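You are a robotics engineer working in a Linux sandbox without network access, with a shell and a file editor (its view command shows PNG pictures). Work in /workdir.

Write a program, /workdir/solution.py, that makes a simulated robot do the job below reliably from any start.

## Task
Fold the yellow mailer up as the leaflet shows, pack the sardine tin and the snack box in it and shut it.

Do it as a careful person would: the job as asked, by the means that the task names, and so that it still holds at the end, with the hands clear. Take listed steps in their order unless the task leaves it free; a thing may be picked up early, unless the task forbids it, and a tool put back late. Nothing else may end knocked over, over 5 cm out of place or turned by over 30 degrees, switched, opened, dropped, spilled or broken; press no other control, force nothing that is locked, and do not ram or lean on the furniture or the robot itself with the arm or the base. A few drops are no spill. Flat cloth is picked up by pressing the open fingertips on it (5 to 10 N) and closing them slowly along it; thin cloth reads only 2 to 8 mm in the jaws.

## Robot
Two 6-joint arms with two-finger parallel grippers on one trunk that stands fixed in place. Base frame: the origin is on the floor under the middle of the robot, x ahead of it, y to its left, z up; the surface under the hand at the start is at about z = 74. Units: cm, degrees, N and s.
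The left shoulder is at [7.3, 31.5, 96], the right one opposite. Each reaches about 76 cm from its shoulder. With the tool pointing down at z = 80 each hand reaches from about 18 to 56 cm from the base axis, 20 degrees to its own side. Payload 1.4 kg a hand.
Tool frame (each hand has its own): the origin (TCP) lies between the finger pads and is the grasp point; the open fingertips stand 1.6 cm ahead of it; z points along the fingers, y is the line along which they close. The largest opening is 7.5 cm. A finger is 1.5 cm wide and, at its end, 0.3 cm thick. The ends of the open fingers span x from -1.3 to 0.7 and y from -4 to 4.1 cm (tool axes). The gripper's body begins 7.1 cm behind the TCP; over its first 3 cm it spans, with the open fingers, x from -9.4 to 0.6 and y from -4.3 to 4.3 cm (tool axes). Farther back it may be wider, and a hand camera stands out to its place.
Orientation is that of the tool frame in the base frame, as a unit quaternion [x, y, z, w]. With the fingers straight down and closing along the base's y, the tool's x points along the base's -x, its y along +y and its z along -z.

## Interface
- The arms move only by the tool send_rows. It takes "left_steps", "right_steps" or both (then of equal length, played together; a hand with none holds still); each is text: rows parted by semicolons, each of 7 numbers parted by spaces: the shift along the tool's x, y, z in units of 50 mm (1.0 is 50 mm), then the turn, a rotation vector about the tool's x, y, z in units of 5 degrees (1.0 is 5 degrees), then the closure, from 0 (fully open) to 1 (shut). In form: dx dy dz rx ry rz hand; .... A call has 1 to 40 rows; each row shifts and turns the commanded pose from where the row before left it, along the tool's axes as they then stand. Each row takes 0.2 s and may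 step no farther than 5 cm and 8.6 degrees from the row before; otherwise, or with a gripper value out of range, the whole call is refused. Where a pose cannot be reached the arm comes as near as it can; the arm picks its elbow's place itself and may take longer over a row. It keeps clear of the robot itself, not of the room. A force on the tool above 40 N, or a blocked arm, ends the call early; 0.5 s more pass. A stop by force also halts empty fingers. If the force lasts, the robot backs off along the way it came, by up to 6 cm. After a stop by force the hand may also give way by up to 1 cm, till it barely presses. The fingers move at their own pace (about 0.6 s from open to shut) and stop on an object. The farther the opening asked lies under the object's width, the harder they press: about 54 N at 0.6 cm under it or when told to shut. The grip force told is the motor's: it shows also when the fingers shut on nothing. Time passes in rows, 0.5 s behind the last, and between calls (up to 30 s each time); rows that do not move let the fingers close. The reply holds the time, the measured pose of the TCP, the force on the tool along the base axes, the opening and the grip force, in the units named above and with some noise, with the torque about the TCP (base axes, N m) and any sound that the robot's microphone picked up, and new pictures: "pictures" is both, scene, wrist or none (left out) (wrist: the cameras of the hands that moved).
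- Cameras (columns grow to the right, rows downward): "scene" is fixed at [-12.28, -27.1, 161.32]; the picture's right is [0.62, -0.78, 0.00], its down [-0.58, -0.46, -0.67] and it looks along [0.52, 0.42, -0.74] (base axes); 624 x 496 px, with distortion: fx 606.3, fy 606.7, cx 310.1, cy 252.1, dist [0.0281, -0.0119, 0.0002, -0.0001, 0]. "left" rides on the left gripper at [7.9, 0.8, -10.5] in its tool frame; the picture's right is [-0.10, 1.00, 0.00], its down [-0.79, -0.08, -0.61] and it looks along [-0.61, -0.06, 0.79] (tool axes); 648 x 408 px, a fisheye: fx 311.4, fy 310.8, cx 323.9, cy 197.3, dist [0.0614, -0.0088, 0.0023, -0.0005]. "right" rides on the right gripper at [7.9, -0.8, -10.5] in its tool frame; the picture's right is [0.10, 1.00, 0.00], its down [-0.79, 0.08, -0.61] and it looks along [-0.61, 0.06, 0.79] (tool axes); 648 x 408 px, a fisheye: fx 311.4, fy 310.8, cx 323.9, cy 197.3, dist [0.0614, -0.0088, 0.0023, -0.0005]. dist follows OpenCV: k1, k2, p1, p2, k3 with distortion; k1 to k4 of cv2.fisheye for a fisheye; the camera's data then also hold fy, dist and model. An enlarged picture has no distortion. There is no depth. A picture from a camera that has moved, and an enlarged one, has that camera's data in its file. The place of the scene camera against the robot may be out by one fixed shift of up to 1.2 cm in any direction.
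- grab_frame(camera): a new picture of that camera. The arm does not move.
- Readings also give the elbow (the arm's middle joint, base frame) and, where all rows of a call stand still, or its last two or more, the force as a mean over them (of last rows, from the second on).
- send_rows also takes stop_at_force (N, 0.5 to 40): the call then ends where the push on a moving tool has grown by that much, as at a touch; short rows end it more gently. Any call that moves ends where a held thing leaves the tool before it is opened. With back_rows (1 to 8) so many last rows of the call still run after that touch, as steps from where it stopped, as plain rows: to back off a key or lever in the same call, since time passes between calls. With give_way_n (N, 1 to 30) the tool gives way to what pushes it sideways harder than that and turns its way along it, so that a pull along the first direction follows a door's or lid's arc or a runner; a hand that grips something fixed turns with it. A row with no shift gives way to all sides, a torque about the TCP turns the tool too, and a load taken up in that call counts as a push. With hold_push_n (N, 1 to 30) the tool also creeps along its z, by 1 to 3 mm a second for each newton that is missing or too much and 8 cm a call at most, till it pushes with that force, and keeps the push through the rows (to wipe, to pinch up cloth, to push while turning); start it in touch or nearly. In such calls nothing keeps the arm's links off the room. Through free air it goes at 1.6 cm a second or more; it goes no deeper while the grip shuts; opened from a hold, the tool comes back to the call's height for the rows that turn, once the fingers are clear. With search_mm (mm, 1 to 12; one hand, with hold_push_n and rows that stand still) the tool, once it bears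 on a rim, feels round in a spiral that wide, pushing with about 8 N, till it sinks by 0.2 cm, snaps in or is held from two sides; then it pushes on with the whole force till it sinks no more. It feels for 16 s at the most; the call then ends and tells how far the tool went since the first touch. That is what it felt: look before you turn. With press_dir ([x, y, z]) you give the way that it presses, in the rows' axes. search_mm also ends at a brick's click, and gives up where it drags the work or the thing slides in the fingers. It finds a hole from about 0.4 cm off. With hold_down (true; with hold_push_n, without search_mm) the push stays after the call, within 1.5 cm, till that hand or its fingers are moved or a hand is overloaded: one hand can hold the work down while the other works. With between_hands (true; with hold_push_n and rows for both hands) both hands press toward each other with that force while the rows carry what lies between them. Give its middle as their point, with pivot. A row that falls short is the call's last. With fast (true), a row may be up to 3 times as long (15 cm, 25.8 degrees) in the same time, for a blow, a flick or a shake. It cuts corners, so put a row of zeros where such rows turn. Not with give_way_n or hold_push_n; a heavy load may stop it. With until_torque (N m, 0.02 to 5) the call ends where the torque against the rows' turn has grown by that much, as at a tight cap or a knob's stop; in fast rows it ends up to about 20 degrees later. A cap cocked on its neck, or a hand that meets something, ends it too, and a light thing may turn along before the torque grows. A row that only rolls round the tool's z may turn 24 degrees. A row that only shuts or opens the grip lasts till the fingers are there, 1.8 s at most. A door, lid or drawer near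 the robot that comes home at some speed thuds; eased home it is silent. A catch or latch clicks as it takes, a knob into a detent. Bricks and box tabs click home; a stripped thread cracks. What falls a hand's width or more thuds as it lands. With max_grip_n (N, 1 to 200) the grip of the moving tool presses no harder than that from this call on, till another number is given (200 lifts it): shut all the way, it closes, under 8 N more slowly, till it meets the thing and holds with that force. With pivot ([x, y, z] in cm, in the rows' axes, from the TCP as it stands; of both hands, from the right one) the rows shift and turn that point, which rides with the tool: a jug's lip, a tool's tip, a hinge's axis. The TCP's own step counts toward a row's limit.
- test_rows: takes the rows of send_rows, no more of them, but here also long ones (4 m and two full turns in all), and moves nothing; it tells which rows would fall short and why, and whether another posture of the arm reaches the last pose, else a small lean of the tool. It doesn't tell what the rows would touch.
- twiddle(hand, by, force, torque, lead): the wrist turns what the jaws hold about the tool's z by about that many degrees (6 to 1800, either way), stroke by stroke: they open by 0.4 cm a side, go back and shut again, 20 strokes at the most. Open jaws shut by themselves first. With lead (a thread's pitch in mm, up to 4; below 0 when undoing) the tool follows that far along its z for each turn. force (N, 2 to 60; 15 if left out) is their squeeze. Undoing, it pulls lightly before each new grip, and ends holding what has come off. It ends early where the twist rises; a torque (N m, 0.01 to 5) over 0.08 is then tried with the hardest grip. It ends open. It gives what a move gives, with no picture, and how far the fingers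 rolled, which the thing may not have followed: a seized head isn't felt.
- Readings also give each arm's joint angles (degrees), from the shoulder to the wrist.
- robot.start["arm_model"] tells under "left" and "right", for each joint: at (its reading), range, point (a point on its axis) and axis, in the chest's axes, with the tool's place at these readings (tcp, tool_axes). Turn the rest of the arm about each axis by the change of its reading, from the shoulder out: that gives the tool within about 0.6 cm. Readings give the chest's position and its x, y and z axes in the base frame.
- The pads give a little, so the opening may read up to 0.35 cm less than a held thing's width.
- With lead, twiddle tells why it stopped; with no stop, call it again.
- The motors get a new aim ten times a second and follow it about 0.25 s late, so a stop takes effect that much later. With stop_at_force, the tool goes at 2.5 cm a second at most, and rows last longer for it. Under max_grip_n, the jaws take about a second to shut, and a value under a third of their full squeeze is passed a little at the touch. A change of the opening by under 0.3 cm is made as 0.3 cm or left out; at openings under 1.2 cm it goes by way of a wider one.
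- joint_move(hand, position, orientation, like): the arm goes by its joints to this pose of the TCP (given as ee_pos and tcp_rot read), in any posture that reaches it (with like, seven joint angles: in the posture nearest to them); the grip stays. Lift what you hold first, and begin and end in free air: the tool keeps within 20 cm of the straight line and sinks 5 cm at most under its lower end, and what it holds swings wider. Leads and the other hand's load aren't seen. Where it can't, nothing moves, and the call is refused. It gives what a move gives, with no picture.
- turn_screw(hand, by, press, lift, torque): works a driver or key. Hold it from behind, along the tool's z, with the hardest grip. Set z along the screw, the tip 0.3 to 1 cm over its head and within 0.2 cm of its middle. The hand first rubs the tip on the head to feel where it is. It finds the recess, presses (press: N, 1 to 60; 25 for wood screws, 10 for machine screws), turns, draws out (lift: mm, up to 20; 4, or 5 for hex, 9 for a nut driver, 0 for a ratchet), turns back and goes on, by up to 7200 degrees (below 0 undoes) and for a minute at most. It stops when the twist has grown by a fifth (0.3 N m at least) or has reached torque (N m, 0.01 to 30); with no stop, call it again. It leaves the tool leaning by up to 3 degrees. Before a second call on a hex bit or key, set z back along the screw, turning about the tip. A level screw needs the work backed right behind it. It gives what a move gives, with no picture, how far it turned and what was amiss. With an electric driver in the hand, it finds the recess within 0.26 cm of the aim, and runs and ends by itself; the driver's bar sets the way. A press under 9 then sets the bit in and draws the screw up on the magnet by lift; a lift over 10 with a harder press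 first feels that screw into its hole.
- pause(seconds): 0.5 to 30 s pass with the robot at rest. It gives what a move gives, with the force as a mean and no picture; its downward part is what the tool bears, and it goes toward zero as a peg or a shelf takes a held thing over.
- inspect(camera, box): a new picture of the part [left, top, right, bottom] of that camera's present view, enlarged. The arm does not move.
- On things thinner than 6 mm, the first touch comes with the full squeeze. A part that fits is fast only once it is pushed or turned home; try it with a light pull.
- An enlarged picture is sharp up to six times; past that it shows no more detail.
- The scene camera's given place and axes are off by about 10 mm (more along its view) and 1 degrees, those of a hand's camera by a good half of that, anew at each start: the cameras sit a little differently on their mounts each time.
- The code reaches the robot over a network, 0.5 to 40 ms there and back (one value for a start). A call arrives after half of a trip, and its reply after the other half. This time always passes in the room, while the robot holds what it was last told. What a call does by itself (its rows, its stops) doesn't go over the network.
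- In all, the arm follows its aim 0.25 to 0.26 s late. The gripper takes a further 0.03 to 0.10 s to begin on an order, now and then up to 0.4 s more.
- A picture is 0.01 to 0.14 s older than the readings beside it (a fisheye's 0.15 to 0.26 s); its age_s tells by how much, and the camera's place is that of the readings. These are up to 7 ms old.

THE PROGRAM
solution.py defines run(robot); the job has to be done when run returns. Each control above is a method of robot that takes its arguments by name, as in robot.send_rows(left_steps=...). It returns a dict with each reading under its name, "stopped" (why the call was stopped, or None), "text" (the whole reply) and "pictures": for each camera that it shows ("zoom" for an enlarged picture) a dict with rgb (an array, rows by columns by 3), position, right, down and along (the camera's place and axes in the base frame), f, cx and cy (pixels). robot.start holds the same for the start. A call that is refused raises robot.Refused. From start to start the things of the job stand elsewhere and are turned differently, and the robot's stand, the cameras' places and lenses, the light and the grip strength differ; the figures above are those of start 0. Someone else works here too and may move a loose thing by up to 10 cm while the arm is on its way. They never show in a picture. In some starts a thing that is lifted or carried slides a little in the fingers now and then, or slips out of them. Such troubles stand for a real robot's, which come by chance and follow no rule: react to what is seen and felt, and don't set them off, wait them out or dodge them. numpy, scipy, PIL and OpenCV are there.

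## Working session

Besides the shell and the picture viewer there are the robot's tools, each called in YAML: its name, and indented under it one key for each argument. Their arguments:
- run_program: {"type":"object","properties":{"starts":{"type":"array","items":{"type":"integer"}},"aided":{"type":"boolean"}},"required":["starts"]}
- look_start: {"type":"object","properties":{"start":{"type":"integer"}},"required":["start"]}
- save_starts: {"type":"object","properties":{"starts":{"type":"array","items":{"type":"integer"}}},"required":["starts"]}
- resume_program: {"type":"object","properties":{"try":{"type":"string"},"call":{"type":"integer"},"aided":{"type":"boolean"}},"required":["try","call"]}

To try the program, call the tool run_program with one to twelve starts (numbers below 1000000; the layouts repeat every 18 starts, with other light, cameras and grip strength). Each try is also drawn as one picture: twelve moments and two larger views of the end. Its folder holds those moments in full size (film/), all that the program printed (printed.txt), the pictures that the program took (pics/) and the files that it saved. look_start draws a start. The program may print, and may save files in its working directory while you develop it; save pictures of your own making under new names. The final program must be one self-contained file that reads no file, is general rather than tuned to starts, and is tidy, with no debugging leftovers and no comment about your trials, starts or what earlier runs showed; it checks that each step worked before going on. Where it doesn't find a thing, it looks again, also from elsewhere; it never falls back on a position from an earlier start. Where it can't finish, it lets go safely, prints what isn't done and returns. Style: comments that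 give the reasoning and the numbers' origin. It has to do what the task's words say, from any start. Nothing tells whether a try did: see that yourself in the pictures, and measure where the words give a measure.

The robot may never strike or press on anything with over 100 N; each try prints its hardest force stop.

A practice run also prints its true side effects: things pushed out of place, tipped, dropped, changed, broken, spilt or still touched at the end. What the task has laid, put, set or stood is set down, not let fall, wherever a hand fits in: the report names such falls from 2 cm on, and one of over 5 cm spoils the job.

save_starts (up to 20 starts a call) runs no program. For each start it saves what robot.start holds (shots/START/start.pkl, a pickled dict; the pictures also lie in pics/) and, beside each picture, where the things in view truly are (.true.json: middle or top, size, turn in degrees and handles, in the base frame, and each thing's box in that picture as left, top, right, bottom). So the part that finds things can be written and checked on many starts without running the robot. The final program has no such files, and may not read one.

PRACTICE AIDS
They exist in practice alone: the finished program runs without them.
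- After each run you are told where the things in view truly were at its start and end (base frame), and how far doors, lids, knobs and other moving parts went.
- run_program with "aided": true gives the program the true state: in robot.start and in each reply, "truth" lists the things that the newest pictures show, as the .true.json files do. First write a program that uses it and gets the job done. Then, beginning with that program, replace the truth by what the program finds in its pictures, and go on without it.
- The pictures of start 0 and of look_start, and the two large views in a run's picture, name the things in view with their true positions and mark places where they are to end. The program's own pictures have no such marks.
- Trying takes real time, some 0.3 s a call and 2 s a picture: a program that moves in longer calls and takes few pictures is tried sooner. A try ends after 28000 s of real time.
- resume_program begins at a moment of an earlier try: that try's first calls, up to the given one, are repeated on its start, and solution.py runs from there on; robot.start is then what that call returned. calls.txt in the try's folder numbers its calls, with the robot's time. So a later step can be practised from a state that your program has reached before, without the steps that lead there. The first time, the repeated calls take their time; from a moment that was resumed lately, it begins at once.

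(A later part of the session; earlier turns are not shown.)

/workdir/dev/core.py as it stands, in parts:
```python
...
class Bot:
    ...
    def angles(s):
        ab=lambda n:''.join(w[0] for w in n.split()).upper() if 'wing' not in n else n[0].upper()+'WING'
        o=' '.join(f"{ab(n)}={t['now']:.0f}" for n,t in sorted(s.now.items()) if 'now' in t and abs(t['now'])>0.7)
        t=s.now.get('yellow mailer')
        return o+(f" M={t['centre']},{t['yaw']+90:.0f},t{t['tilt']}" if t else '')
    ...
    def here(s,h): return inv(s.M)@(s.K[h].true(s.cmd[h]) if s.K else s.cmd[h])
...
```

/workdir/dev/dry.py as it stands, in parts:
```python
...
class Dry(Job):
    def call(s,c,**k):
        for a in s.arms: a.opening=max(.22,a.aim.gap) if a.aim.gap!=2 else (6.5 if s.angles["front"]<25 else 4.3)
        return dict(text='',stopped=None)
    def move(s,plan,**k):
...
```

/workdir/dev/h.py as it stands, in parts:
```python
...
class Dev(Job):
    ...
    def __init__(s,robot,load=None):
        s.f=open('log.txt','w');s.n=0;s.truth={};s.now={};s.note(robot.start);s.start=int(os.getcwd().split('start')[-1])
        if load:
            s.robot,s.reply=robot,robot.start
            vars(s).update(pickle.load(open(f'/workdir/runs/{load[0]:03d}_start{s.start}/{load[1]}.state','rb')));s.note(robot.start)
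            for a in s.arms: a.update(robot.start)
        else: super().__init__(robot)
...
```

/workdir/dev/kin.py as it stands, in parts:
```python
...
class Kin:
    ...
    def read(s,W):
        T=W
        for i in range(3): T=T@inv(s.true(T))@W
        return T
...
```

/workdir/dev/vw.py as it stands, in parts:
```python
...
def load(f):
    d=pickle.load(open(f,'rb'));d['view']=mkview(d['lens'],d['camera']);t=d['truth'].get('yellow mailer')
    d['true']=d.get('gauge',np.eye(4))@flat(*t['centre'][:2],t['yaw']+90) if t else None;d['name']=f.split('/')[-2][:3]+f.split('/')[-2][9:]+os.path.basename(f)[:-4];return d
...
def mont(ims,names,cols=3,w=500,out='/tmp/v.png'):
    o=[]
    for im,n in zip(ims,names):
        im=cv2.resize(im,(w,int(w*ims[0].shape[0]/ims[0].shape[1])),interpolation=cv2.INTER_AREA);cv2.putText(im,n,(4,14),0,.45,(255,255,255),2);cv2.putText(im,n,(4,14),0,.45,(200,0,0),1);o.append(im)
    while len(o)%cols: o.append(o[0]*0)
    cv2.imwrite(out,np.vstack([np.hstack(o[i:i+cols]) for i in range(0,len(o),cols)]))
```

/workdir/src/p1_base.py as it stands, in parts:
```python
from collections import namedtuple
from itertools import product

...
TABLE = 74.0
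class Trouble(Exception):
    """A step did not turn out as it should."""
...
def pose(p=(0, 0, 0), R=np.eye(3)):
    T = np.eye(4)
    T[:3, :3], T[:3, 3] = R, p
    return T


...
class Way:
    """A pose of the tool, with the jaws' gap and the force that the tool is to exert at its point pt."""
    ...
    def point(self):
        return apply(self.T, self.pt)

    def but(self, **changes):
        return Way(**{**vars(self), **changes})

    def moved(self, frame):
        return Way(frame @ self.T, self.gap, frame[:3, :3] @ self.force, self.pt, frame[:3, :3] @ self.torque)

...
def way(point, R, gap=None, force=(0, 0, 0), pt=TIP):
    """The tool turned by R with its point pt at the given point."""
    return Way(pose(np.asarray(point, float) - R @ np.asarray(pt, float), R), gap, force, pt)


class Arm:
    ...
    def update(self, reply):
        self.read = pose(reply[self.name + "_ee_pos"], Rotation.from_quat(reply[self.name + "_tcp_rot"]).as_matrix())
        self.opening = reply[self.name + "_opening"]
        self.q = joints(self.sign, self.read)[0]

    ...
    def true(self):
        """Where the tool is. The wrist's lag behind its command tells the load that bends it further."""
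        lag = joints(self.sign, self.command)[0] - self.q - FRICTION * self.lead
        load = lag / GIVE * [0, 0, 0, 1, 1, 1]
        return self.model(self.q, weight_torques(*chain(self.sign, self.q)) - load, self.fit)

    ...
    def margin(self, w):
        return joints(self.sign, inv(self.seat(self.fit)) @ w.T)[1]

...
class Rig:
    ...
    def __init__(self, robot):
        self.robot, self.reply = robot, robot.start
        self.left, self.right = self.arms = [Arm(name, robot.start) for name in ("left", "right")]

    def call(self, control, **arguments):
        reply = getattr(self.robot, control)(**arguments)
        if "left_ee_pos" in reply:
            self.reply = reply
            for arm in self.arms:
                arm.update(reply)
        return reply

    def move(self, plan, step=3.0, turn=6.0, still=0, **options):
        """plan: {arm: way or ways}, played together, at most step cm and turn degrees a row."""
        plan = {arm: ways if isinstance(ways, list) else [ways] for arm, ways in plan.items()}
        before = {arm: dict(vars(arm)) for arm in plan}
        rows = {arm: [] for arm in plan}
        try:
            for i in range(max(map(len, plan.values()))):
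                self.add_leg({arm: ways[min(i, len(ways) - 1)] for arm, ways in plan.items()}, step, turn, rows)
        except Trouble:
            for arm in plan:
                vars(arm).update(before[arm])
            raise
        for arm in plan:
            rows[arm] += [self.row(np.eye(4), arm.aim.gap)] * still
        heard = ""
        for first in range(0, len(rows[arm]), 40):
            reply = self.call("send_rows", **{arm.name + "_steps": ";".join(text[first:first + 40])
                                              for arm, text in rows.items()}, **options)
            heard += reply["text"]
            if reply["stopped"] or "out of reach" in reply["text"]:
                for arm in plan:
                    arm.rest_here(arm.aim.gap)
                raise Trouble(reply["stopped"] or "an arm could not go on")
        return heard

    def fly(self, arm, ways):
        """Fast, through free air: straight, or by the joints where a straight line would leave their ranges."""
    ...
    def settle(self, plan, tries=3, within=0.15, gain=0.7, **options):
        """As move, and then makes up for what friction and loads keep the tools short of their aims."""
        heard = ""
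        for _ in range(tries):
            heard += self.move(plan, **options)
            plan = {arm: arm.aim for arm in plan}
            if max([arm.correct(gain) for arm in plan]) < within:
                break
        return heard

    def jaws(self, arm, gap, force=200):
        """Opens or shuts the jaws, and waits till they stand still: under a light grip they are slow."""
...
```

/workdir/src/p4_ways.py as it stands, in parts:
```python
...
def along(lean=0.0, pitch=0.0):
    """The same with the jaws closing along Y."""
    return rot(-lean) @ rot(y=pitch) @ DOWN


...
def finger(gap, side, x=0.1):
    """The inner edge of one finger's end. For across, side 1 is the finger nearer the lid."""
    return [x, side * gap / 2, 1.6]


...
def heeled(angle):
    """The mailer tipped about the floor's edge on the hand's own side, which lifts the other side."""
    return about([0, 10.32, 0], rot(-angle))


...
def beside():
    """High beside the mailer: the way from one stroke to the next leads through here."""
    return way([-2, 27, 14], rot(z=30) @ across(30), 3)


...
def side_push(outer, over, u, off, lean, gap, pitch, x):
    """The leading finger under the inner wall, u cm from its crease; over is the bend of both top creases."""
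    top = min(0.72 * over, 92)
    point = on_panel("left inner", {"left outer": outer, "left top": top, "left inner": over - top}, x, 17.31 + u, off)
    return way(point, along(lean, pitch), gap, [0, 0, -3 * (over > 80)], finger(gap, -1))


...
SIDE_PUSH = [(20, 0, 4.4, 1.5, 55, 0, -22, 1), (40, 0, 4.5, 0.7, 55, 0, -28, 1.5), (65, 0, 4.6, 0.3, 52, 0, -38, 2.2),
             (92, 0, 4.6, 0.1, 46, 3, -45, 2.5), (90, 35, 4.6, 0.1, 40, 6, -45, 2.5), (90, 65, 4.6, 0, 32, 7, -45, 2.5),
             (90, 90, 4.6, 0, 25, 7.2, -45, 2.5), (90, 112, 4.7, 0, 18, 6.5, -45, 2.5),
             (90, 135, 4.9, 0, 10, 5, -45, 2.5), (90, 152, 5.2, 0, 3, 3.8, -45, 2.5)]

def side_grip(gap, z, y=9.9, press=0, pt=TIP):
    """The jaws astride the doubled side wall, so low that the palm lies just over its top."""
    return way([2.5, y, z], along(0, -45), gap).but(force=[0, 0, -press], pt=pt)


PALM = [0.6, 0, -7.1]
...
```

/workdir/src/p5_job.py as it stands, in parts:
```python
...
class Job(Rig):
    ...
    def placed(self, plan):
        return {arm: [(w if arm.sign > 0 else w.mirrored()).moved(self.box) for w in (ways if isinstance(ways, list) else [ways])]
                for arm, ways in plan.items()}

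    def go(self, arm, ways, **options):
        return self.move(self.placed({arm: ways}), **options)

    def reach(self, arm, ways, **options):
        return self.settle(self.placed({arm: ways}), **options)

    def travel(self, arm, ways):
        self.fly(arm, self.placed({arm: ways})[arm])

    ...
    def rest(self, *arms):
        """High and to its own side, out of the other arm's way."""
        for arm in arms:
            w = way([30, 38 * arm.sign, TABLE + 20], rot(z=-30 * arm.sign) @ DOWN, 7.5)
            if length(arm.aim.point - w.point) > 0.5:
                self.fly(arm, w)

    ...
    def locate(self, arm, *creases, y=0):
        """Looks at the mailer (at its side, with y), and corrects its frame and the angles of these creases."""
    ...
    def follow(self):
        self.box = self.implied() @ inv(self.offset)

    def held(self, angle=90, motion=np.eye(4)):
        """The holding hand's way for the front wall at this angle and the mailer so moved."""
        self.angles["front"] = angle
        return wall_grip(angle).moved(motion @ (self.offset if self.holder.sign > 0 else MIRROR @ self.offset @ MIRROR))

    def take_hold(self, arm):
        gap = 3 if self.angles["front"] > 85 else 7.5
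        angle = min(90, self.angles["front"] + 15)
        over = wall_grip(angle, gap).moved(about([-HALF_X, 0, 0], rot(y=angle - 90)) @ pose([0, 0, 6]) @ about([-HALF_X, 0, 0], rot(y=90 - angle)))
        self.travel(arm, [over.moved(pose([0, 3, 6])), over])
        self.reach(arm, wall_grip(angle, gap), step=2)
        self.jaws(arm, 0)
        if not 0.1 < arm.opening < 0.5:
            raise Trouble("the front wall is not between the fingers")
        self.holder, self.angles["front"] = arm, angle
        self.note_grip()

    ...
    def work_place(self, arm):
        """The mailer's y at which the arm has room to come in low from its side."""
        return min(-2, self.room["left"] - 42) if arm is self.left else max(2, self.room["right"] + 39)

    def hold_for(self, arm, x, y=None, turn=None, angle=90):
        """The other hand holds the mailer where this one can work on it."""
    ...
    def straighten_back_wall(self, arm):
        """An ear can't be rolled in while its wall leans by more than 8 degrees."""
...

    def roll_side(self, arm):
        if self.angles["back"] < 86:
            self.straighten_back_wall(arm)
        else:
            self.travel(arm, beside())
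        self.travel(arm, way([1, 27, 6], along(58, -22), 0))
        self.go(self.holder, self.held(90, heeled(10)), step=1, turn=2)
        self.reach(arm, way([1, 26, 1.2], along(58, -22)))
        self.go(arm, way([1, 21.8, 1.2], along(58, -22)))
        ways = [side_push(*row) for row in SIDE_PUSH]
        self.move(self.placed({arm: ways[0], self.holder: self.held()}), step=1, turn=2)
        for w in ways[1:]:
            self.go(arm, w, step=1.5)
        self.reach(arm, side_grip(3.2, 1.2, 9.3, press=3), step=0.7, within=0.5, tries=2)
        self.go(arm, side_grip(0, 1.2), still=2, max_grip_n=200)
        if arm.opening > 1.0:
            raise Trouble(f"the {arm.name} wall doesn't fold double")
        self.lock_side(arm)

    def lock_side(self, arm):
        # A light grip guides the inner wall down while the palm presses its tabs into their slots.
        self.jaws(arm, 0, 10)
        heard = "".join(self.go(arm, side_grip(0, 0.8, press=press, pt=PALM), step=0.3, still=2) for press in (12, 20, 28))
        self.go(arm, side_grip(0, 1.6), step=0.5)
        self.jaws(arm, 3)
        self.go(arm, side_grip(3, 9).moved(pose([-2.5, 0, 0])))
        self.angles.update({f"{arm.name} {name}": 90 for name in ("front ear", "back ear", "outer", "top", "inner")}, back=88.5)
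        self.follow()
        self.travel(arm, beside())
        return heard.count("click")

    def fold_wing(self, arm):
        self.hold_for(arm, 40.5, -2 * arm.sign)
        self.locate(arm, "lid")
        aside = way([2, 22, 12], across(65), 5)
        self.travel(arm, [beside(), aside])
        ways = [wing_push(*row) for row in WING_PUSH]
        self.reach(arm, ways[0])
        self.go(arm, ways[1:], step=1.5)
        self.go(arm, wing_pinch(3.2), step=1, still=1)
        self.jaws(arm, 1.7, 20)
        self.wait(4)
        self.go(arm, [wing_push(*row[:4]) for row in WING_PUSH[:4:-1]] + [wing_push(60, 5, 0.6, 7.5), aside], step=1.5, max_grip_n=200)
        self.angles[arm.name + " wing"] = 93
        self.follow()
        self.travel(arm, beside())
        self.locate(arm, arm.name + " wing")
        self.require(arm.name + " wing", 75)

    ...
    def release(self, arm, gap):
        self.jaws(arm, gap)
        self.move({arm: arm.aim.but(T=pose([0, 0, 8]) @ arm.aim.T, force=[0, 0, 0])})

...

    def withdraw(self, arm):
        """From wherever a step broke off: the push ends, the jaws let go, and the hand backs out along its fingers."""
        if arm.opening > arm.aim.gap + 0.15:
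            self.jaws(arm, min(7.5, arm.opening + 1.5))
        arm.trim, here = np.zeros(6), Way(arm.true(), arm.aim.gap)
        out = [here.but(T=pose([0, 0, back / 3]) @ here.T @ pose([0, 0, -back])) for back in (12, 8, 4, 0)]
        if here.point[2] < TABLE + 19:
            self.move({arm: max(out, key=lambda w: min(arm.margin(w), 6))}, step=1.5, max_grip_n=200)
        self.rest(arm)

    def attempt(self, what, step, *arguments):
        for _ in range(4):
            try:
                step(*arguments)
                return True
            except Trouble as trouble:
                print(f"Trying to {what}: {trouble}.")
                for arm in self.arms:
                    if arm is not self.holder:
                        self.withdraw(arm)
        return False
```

```bash
cd /workdir; python3 - <<'E'
p='src/p5_job.py';s=open(p).read()
def rep(a,b,cnt=1):
    global s
    assert s.count(a)>=1,a
    s=s.replace(a,b,cnt)
def cut(a,b,new=''):
    global s
    i=s.index(a);j=s.index(b,i) if b else len(s);o=s[i:j];s=s[:i]+new+s[j:];return o
cut("    def roll_side(self, arm):","    def fold_wing(",'''    def roll_side(self, arm):
        creases = [f"{arm.name} {name}" for name in ("outer", "inner", "top")]
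        if self.angles[creases[0]]:         # an earlier attempt may have left it bent
            self.hold_for(arm, 39)
            self.locate(arm, "back", *creases, y=7)
        if self.angles["back"] < 86:
            self.straighten_back_wall(arm)
        else:
            self.travel(arm, beside())
        ways = [side_push(*row) for row in SIDE_PUSH]
        if self.angles[creases[1]] + self.angles[creases[2]] > 55:
            ways = [side_catch(y) for y in (22, 10.8)] + ways[6:]
            self.travel(arm, ways[0])
        else:
            self.travel(arm, way([1, 27, 6], along(58, -22), 0))
            self.go(self.holder, self.held(90, heeled(10)), step=1, turn=2)
            self.reach(arm, way([1, 26, 1.2], along(58, -22)))
            self.go(arm, way([1, 21.8, 1.2], along(58, -22)))
        self.angles.update(zip(creases, (48, 55, 35)))          # as it springs back unless it is locked
        # The front wall leans out a little: from 91 degrees on, its edge lies under the side's top.
        self.move(self.placed({arm: ways[0], self.holder: self.held(87)}), step=1, turn=2)
        for w in ways[1:]:
            self.go(arm, w, step=1.5)
        self.reach(arm, side_grip(3.2, 1.2, 9.3, press=3), step=0.7, within=0.5, tries=2)
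        self.lock_side(arm)
        self.jaws(arm, 3)
        self.go(arm, side_grip(3, 9).moved(pose([-2.5, 0, 0])))
        self.angles.update({f"{arm.name} {name}": 90 for name in ("front ear", "back ear", "outer", "top", "inner")}, back=88.5)
        self.reach(self.holder, self.held())
        self.follow()
        self.travel(arm, beside())

    def lock_side(self, arm):
        """The jaws fold the wall double. Then a light grip guides it while the palm presses its tabs into their slots."""
        clicks = self.clicks
        for front in (87, 84, 89):
            self.go(self.holder, self.held(front))
            self.go(arm, side_grip(0, 1.2), still=2, max_grip_n=200)
            if not 0.65 < arm.opening < 1.05:
                raise Trouble(f"the {arm.name} wall doesn't fold double")
            self.jaws(arm, 0, 10)
            for press in (10, 17, 23):
                self.go(arm, side_grip(0, 0.8, press=press, pt=PALM), step=0.3, still=2)
            self.go(arm, side_grip(0, 1.6), step=0.5)
            if self.clicks > clicks:
                return
        raise Trouble(f"the {arm.name} tabs don't click")

''')
cut("    def withdraw(self, arm):","    def attempt(",'''    def withdraw(self, arm):
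        """From wherever a step broke off: the push ends, the jaws let go, and the hand backs out along its fingers."""
        if arm.opening > arm.aim.gap + 0.15:
            self.jaws(arm, min(7.5, arm.opening + 1.5))
        arm.trim, here = np.zeros(6), Way(arm.true(), arm.aim.gap)
        for back in (12, 8, 4, 0) if here.point[2] < TABLE + 19 else ():
            with suppress(Trouble):
                self.move({arm: here.but(T=pose([0, 0, back / 3]) @ here.T @ pose([0, 0, -back]))}, step=1.5, max_grip_n=200)
                break
        with suppress(Trouble):
            self.rest(arm)

''')
rep('''        self.move({arm: arm.aim.but(T=pose([0, 0, 8]) @ arm.aim.T, force=[0, 0, 0])})''','''        up = arm.aim.but(force=[0, 0, 0]).moved(pose([0, 0, 8]))
        self.move({arm: up if arm.margin(up) > 4 else up.but(T=arm.aim.T @ pose([0, 0, -8]))})''')
open(p,'w').write(s)
p='src/p4_ways.py';s=open(p).read()
rep("def side_grip(",'''def side_catch(y):
    """For a side that has been bent before: the trailing finger raises the outer wall, the other passes over."""
    return way([2.5, y, 3.8], along(52, -45), 7.5, pt=finger(7.5, 1))


def side_grip(''')
open(p,'w').write(s)
p='src/p1_base.py';s=open(p).read()
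rep("from itertools","from contextlib import suppress\nfrom itertools")
rep("self.robot, self.reply = robot, robot.start","self.robot, self.reply, self.clicks = robot, robot.start, 0")
rep('''        if "left_ee_pos" in reply:''','''        self.clicks += reply["text"].count("click")
        if "left_ee_pos" in reply:''')
rep('''        heard = ""
        for first''','''        for first''')
rep('''            heard += reply["text"]
''','')
rep('''an arm could not go on")
        return heard
''','''an arm could not go on")
''')
rep('''        heard = ""
        for _ in range(tries):
            heard += self.move''','''        for _ in range(tries):
            self.move''')
rep('''                break
        return heard
''','''                break
''')
open(p,'w').write(s)
p='dev/dry.py';s=open(p).read()
rep("""        return dict(text='',stopped=None)""","""        s.clicks+=1
        for a in s.arms:
            if ctx[0].startswith('lock_side'): a.opening=.85
        return dict(text='',stopped=None)""")
open(p,'w').write(s)
p='dev/h.py';s=open(p).read()
rep("s.robot,s.reply=robot,robot.start","s.robot,s.reply,s.clicks=robot,robot.start,0")
open(p,'w').write(s)
E
dev/py dev/dry.py 67 34 -44 | tail -22
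cat > /tmp/t.py <<'E'
from vw import *
ims=[]
for st in (1,4,5,11):
    V,box,items,truth,free=pickle.load(open(f'/workdir/runs/068_start{st}/room.pkl','rb'))
    im=cv2.cvtColor((free*255).astype(np.uint8),cv2.COLOR_GRAY2BGR);im=cv2.resize(im,None,fx=4,fy=4,interpolation=cv2.INTER_NEAREST)
    for n,t in truth.items():
        c=t['centre'];cv2.circle(im,(int((c[1]+75)*4),int((c[0]+10)*4)),3,(0,0,255) if 'mailer' not in n else (0,200,200),-1)
    for y in range(-60,61,10): cv2.line(im,((y+75)*4,0),((y+75)*4,430),(255,100,0),1)
    for x in range(20,81,10): cv2.line(im,(0,(x+10)*4),(610,(x+10)*4),(255,100,0),1)
    ims.append(im[::-1,::-1].copy()[20:330])
mont(ims,['1','4','5','11'],2,604)
E
dev/py /tmp/t.py
```

```text
('raise_front_wall:1088', 'l', -2) {'front': 1.3}
('lock_side:1221', 'r', 2) {'body': 17.5}
('lock_side:1221', 'l', -8) {'body': 17.9}
('shut:1272', 'l', -2) {'tuck': 1.4}
284.8 sTraceback (most recent call last):
  File "/tmp/t.py", line 7, in <module>
    c=t['centre'];cv2.circle(im,(int((c[1]+75)*4),int((c[0]+10)*4)),3,(0,0,255) if 'mailer' not in n else (0,200,200),-1)
      ~^^^^^^^^^^
KeyError: 'centre'
```

View /tmp/v.png

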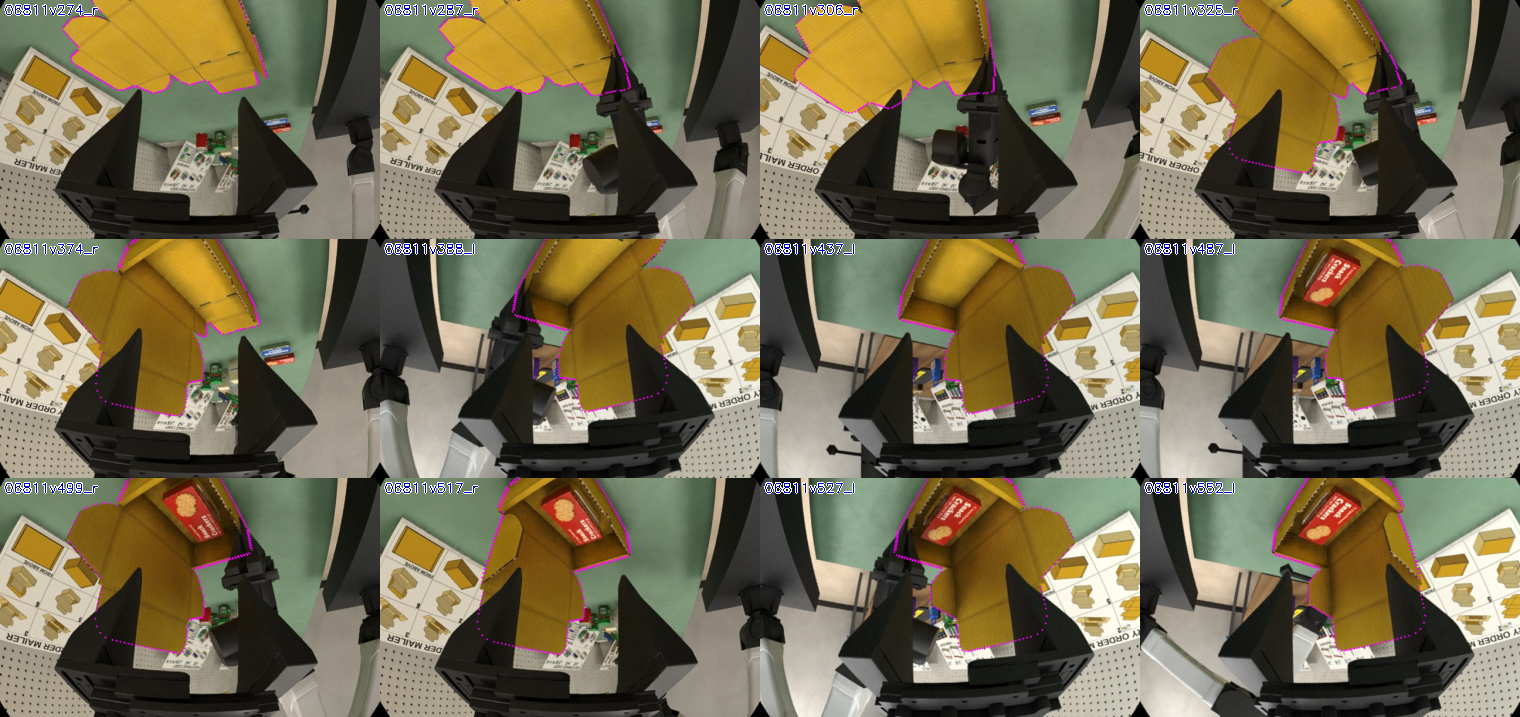

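```bash
cd /workdir; sed -i "s/        c=t\['centre'\];/        c=t.get('centre',[0,0]);/" /tmp/t.py; rm /tmp/v.png; dev/py /tmp/t.py
```

```text
(no output)
```

View /tmp/v.png

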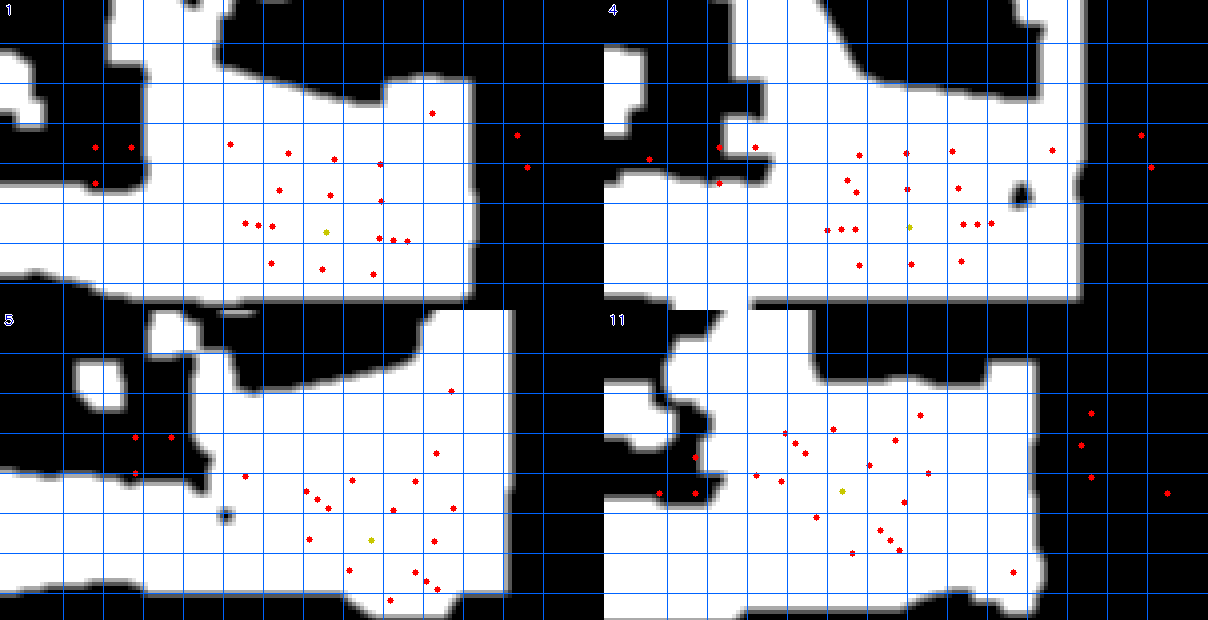

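```bash
cd /workdir; python3 - <<'E'
p='src/p5_job.py';s=open(p).read()
a='''return min(-2, self.room["left"] - 42) if arm is self.left else max(2, self.room["right"] + 39)'''
assert a in s
s=s.replace(a,'''return np.clip(self.room["left"] - 42, -12, -2) if arm is self.left else np.clip(self.room["right"] + 39, 2, 8)''')
open(p,'w').write(s)
E
dev/py dev/dry.py 63 25 -30 | tail; cat > dev/exp.py <<'E'
from h import *
def run(robot):
    Dev(robot).run()
E
```

```text
('raise_front_wall:1080', 'l', -2) {'body': 17.7}
('raise_front_wall:1088', 'l', -2) {'front': 1.3}
('take_hold:1029', 'l', -2) {'body': 16.2}
('take_hold:1030', 'l', -2) {'body': 16.1}
('lock_side:1221', 'r', 8) {'body': 17.9}
('shut:1272', 'l', -2) {'tuck': 1.4}
290.8 s
```

```bash
cd /workdir; sed -i 's/gap = 3 if self.angles\["front"\] > 85 else 7.5/gap = 3 if self.angles["front"] > 85 else 5.8/' src/p5_job.py; dev/py dev/dry.py 63 25 -30 | tail
```

```text
('raise_front_wall:1080', 'l', -2) {'body': 17.7}
('raise_front_wall:1088', 'l', -2) {'front': 1.3}
('take_hold:1029', 'l', -2) {'body': 17.1}
('take_hold:1030', 'l', -2) {'body': 16.9}
('lock_side:1221', 'r', 8) {'body': 17.9}
('shut:1272', 'l', -2) {'tuck': 1.4}
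290.8 s
```

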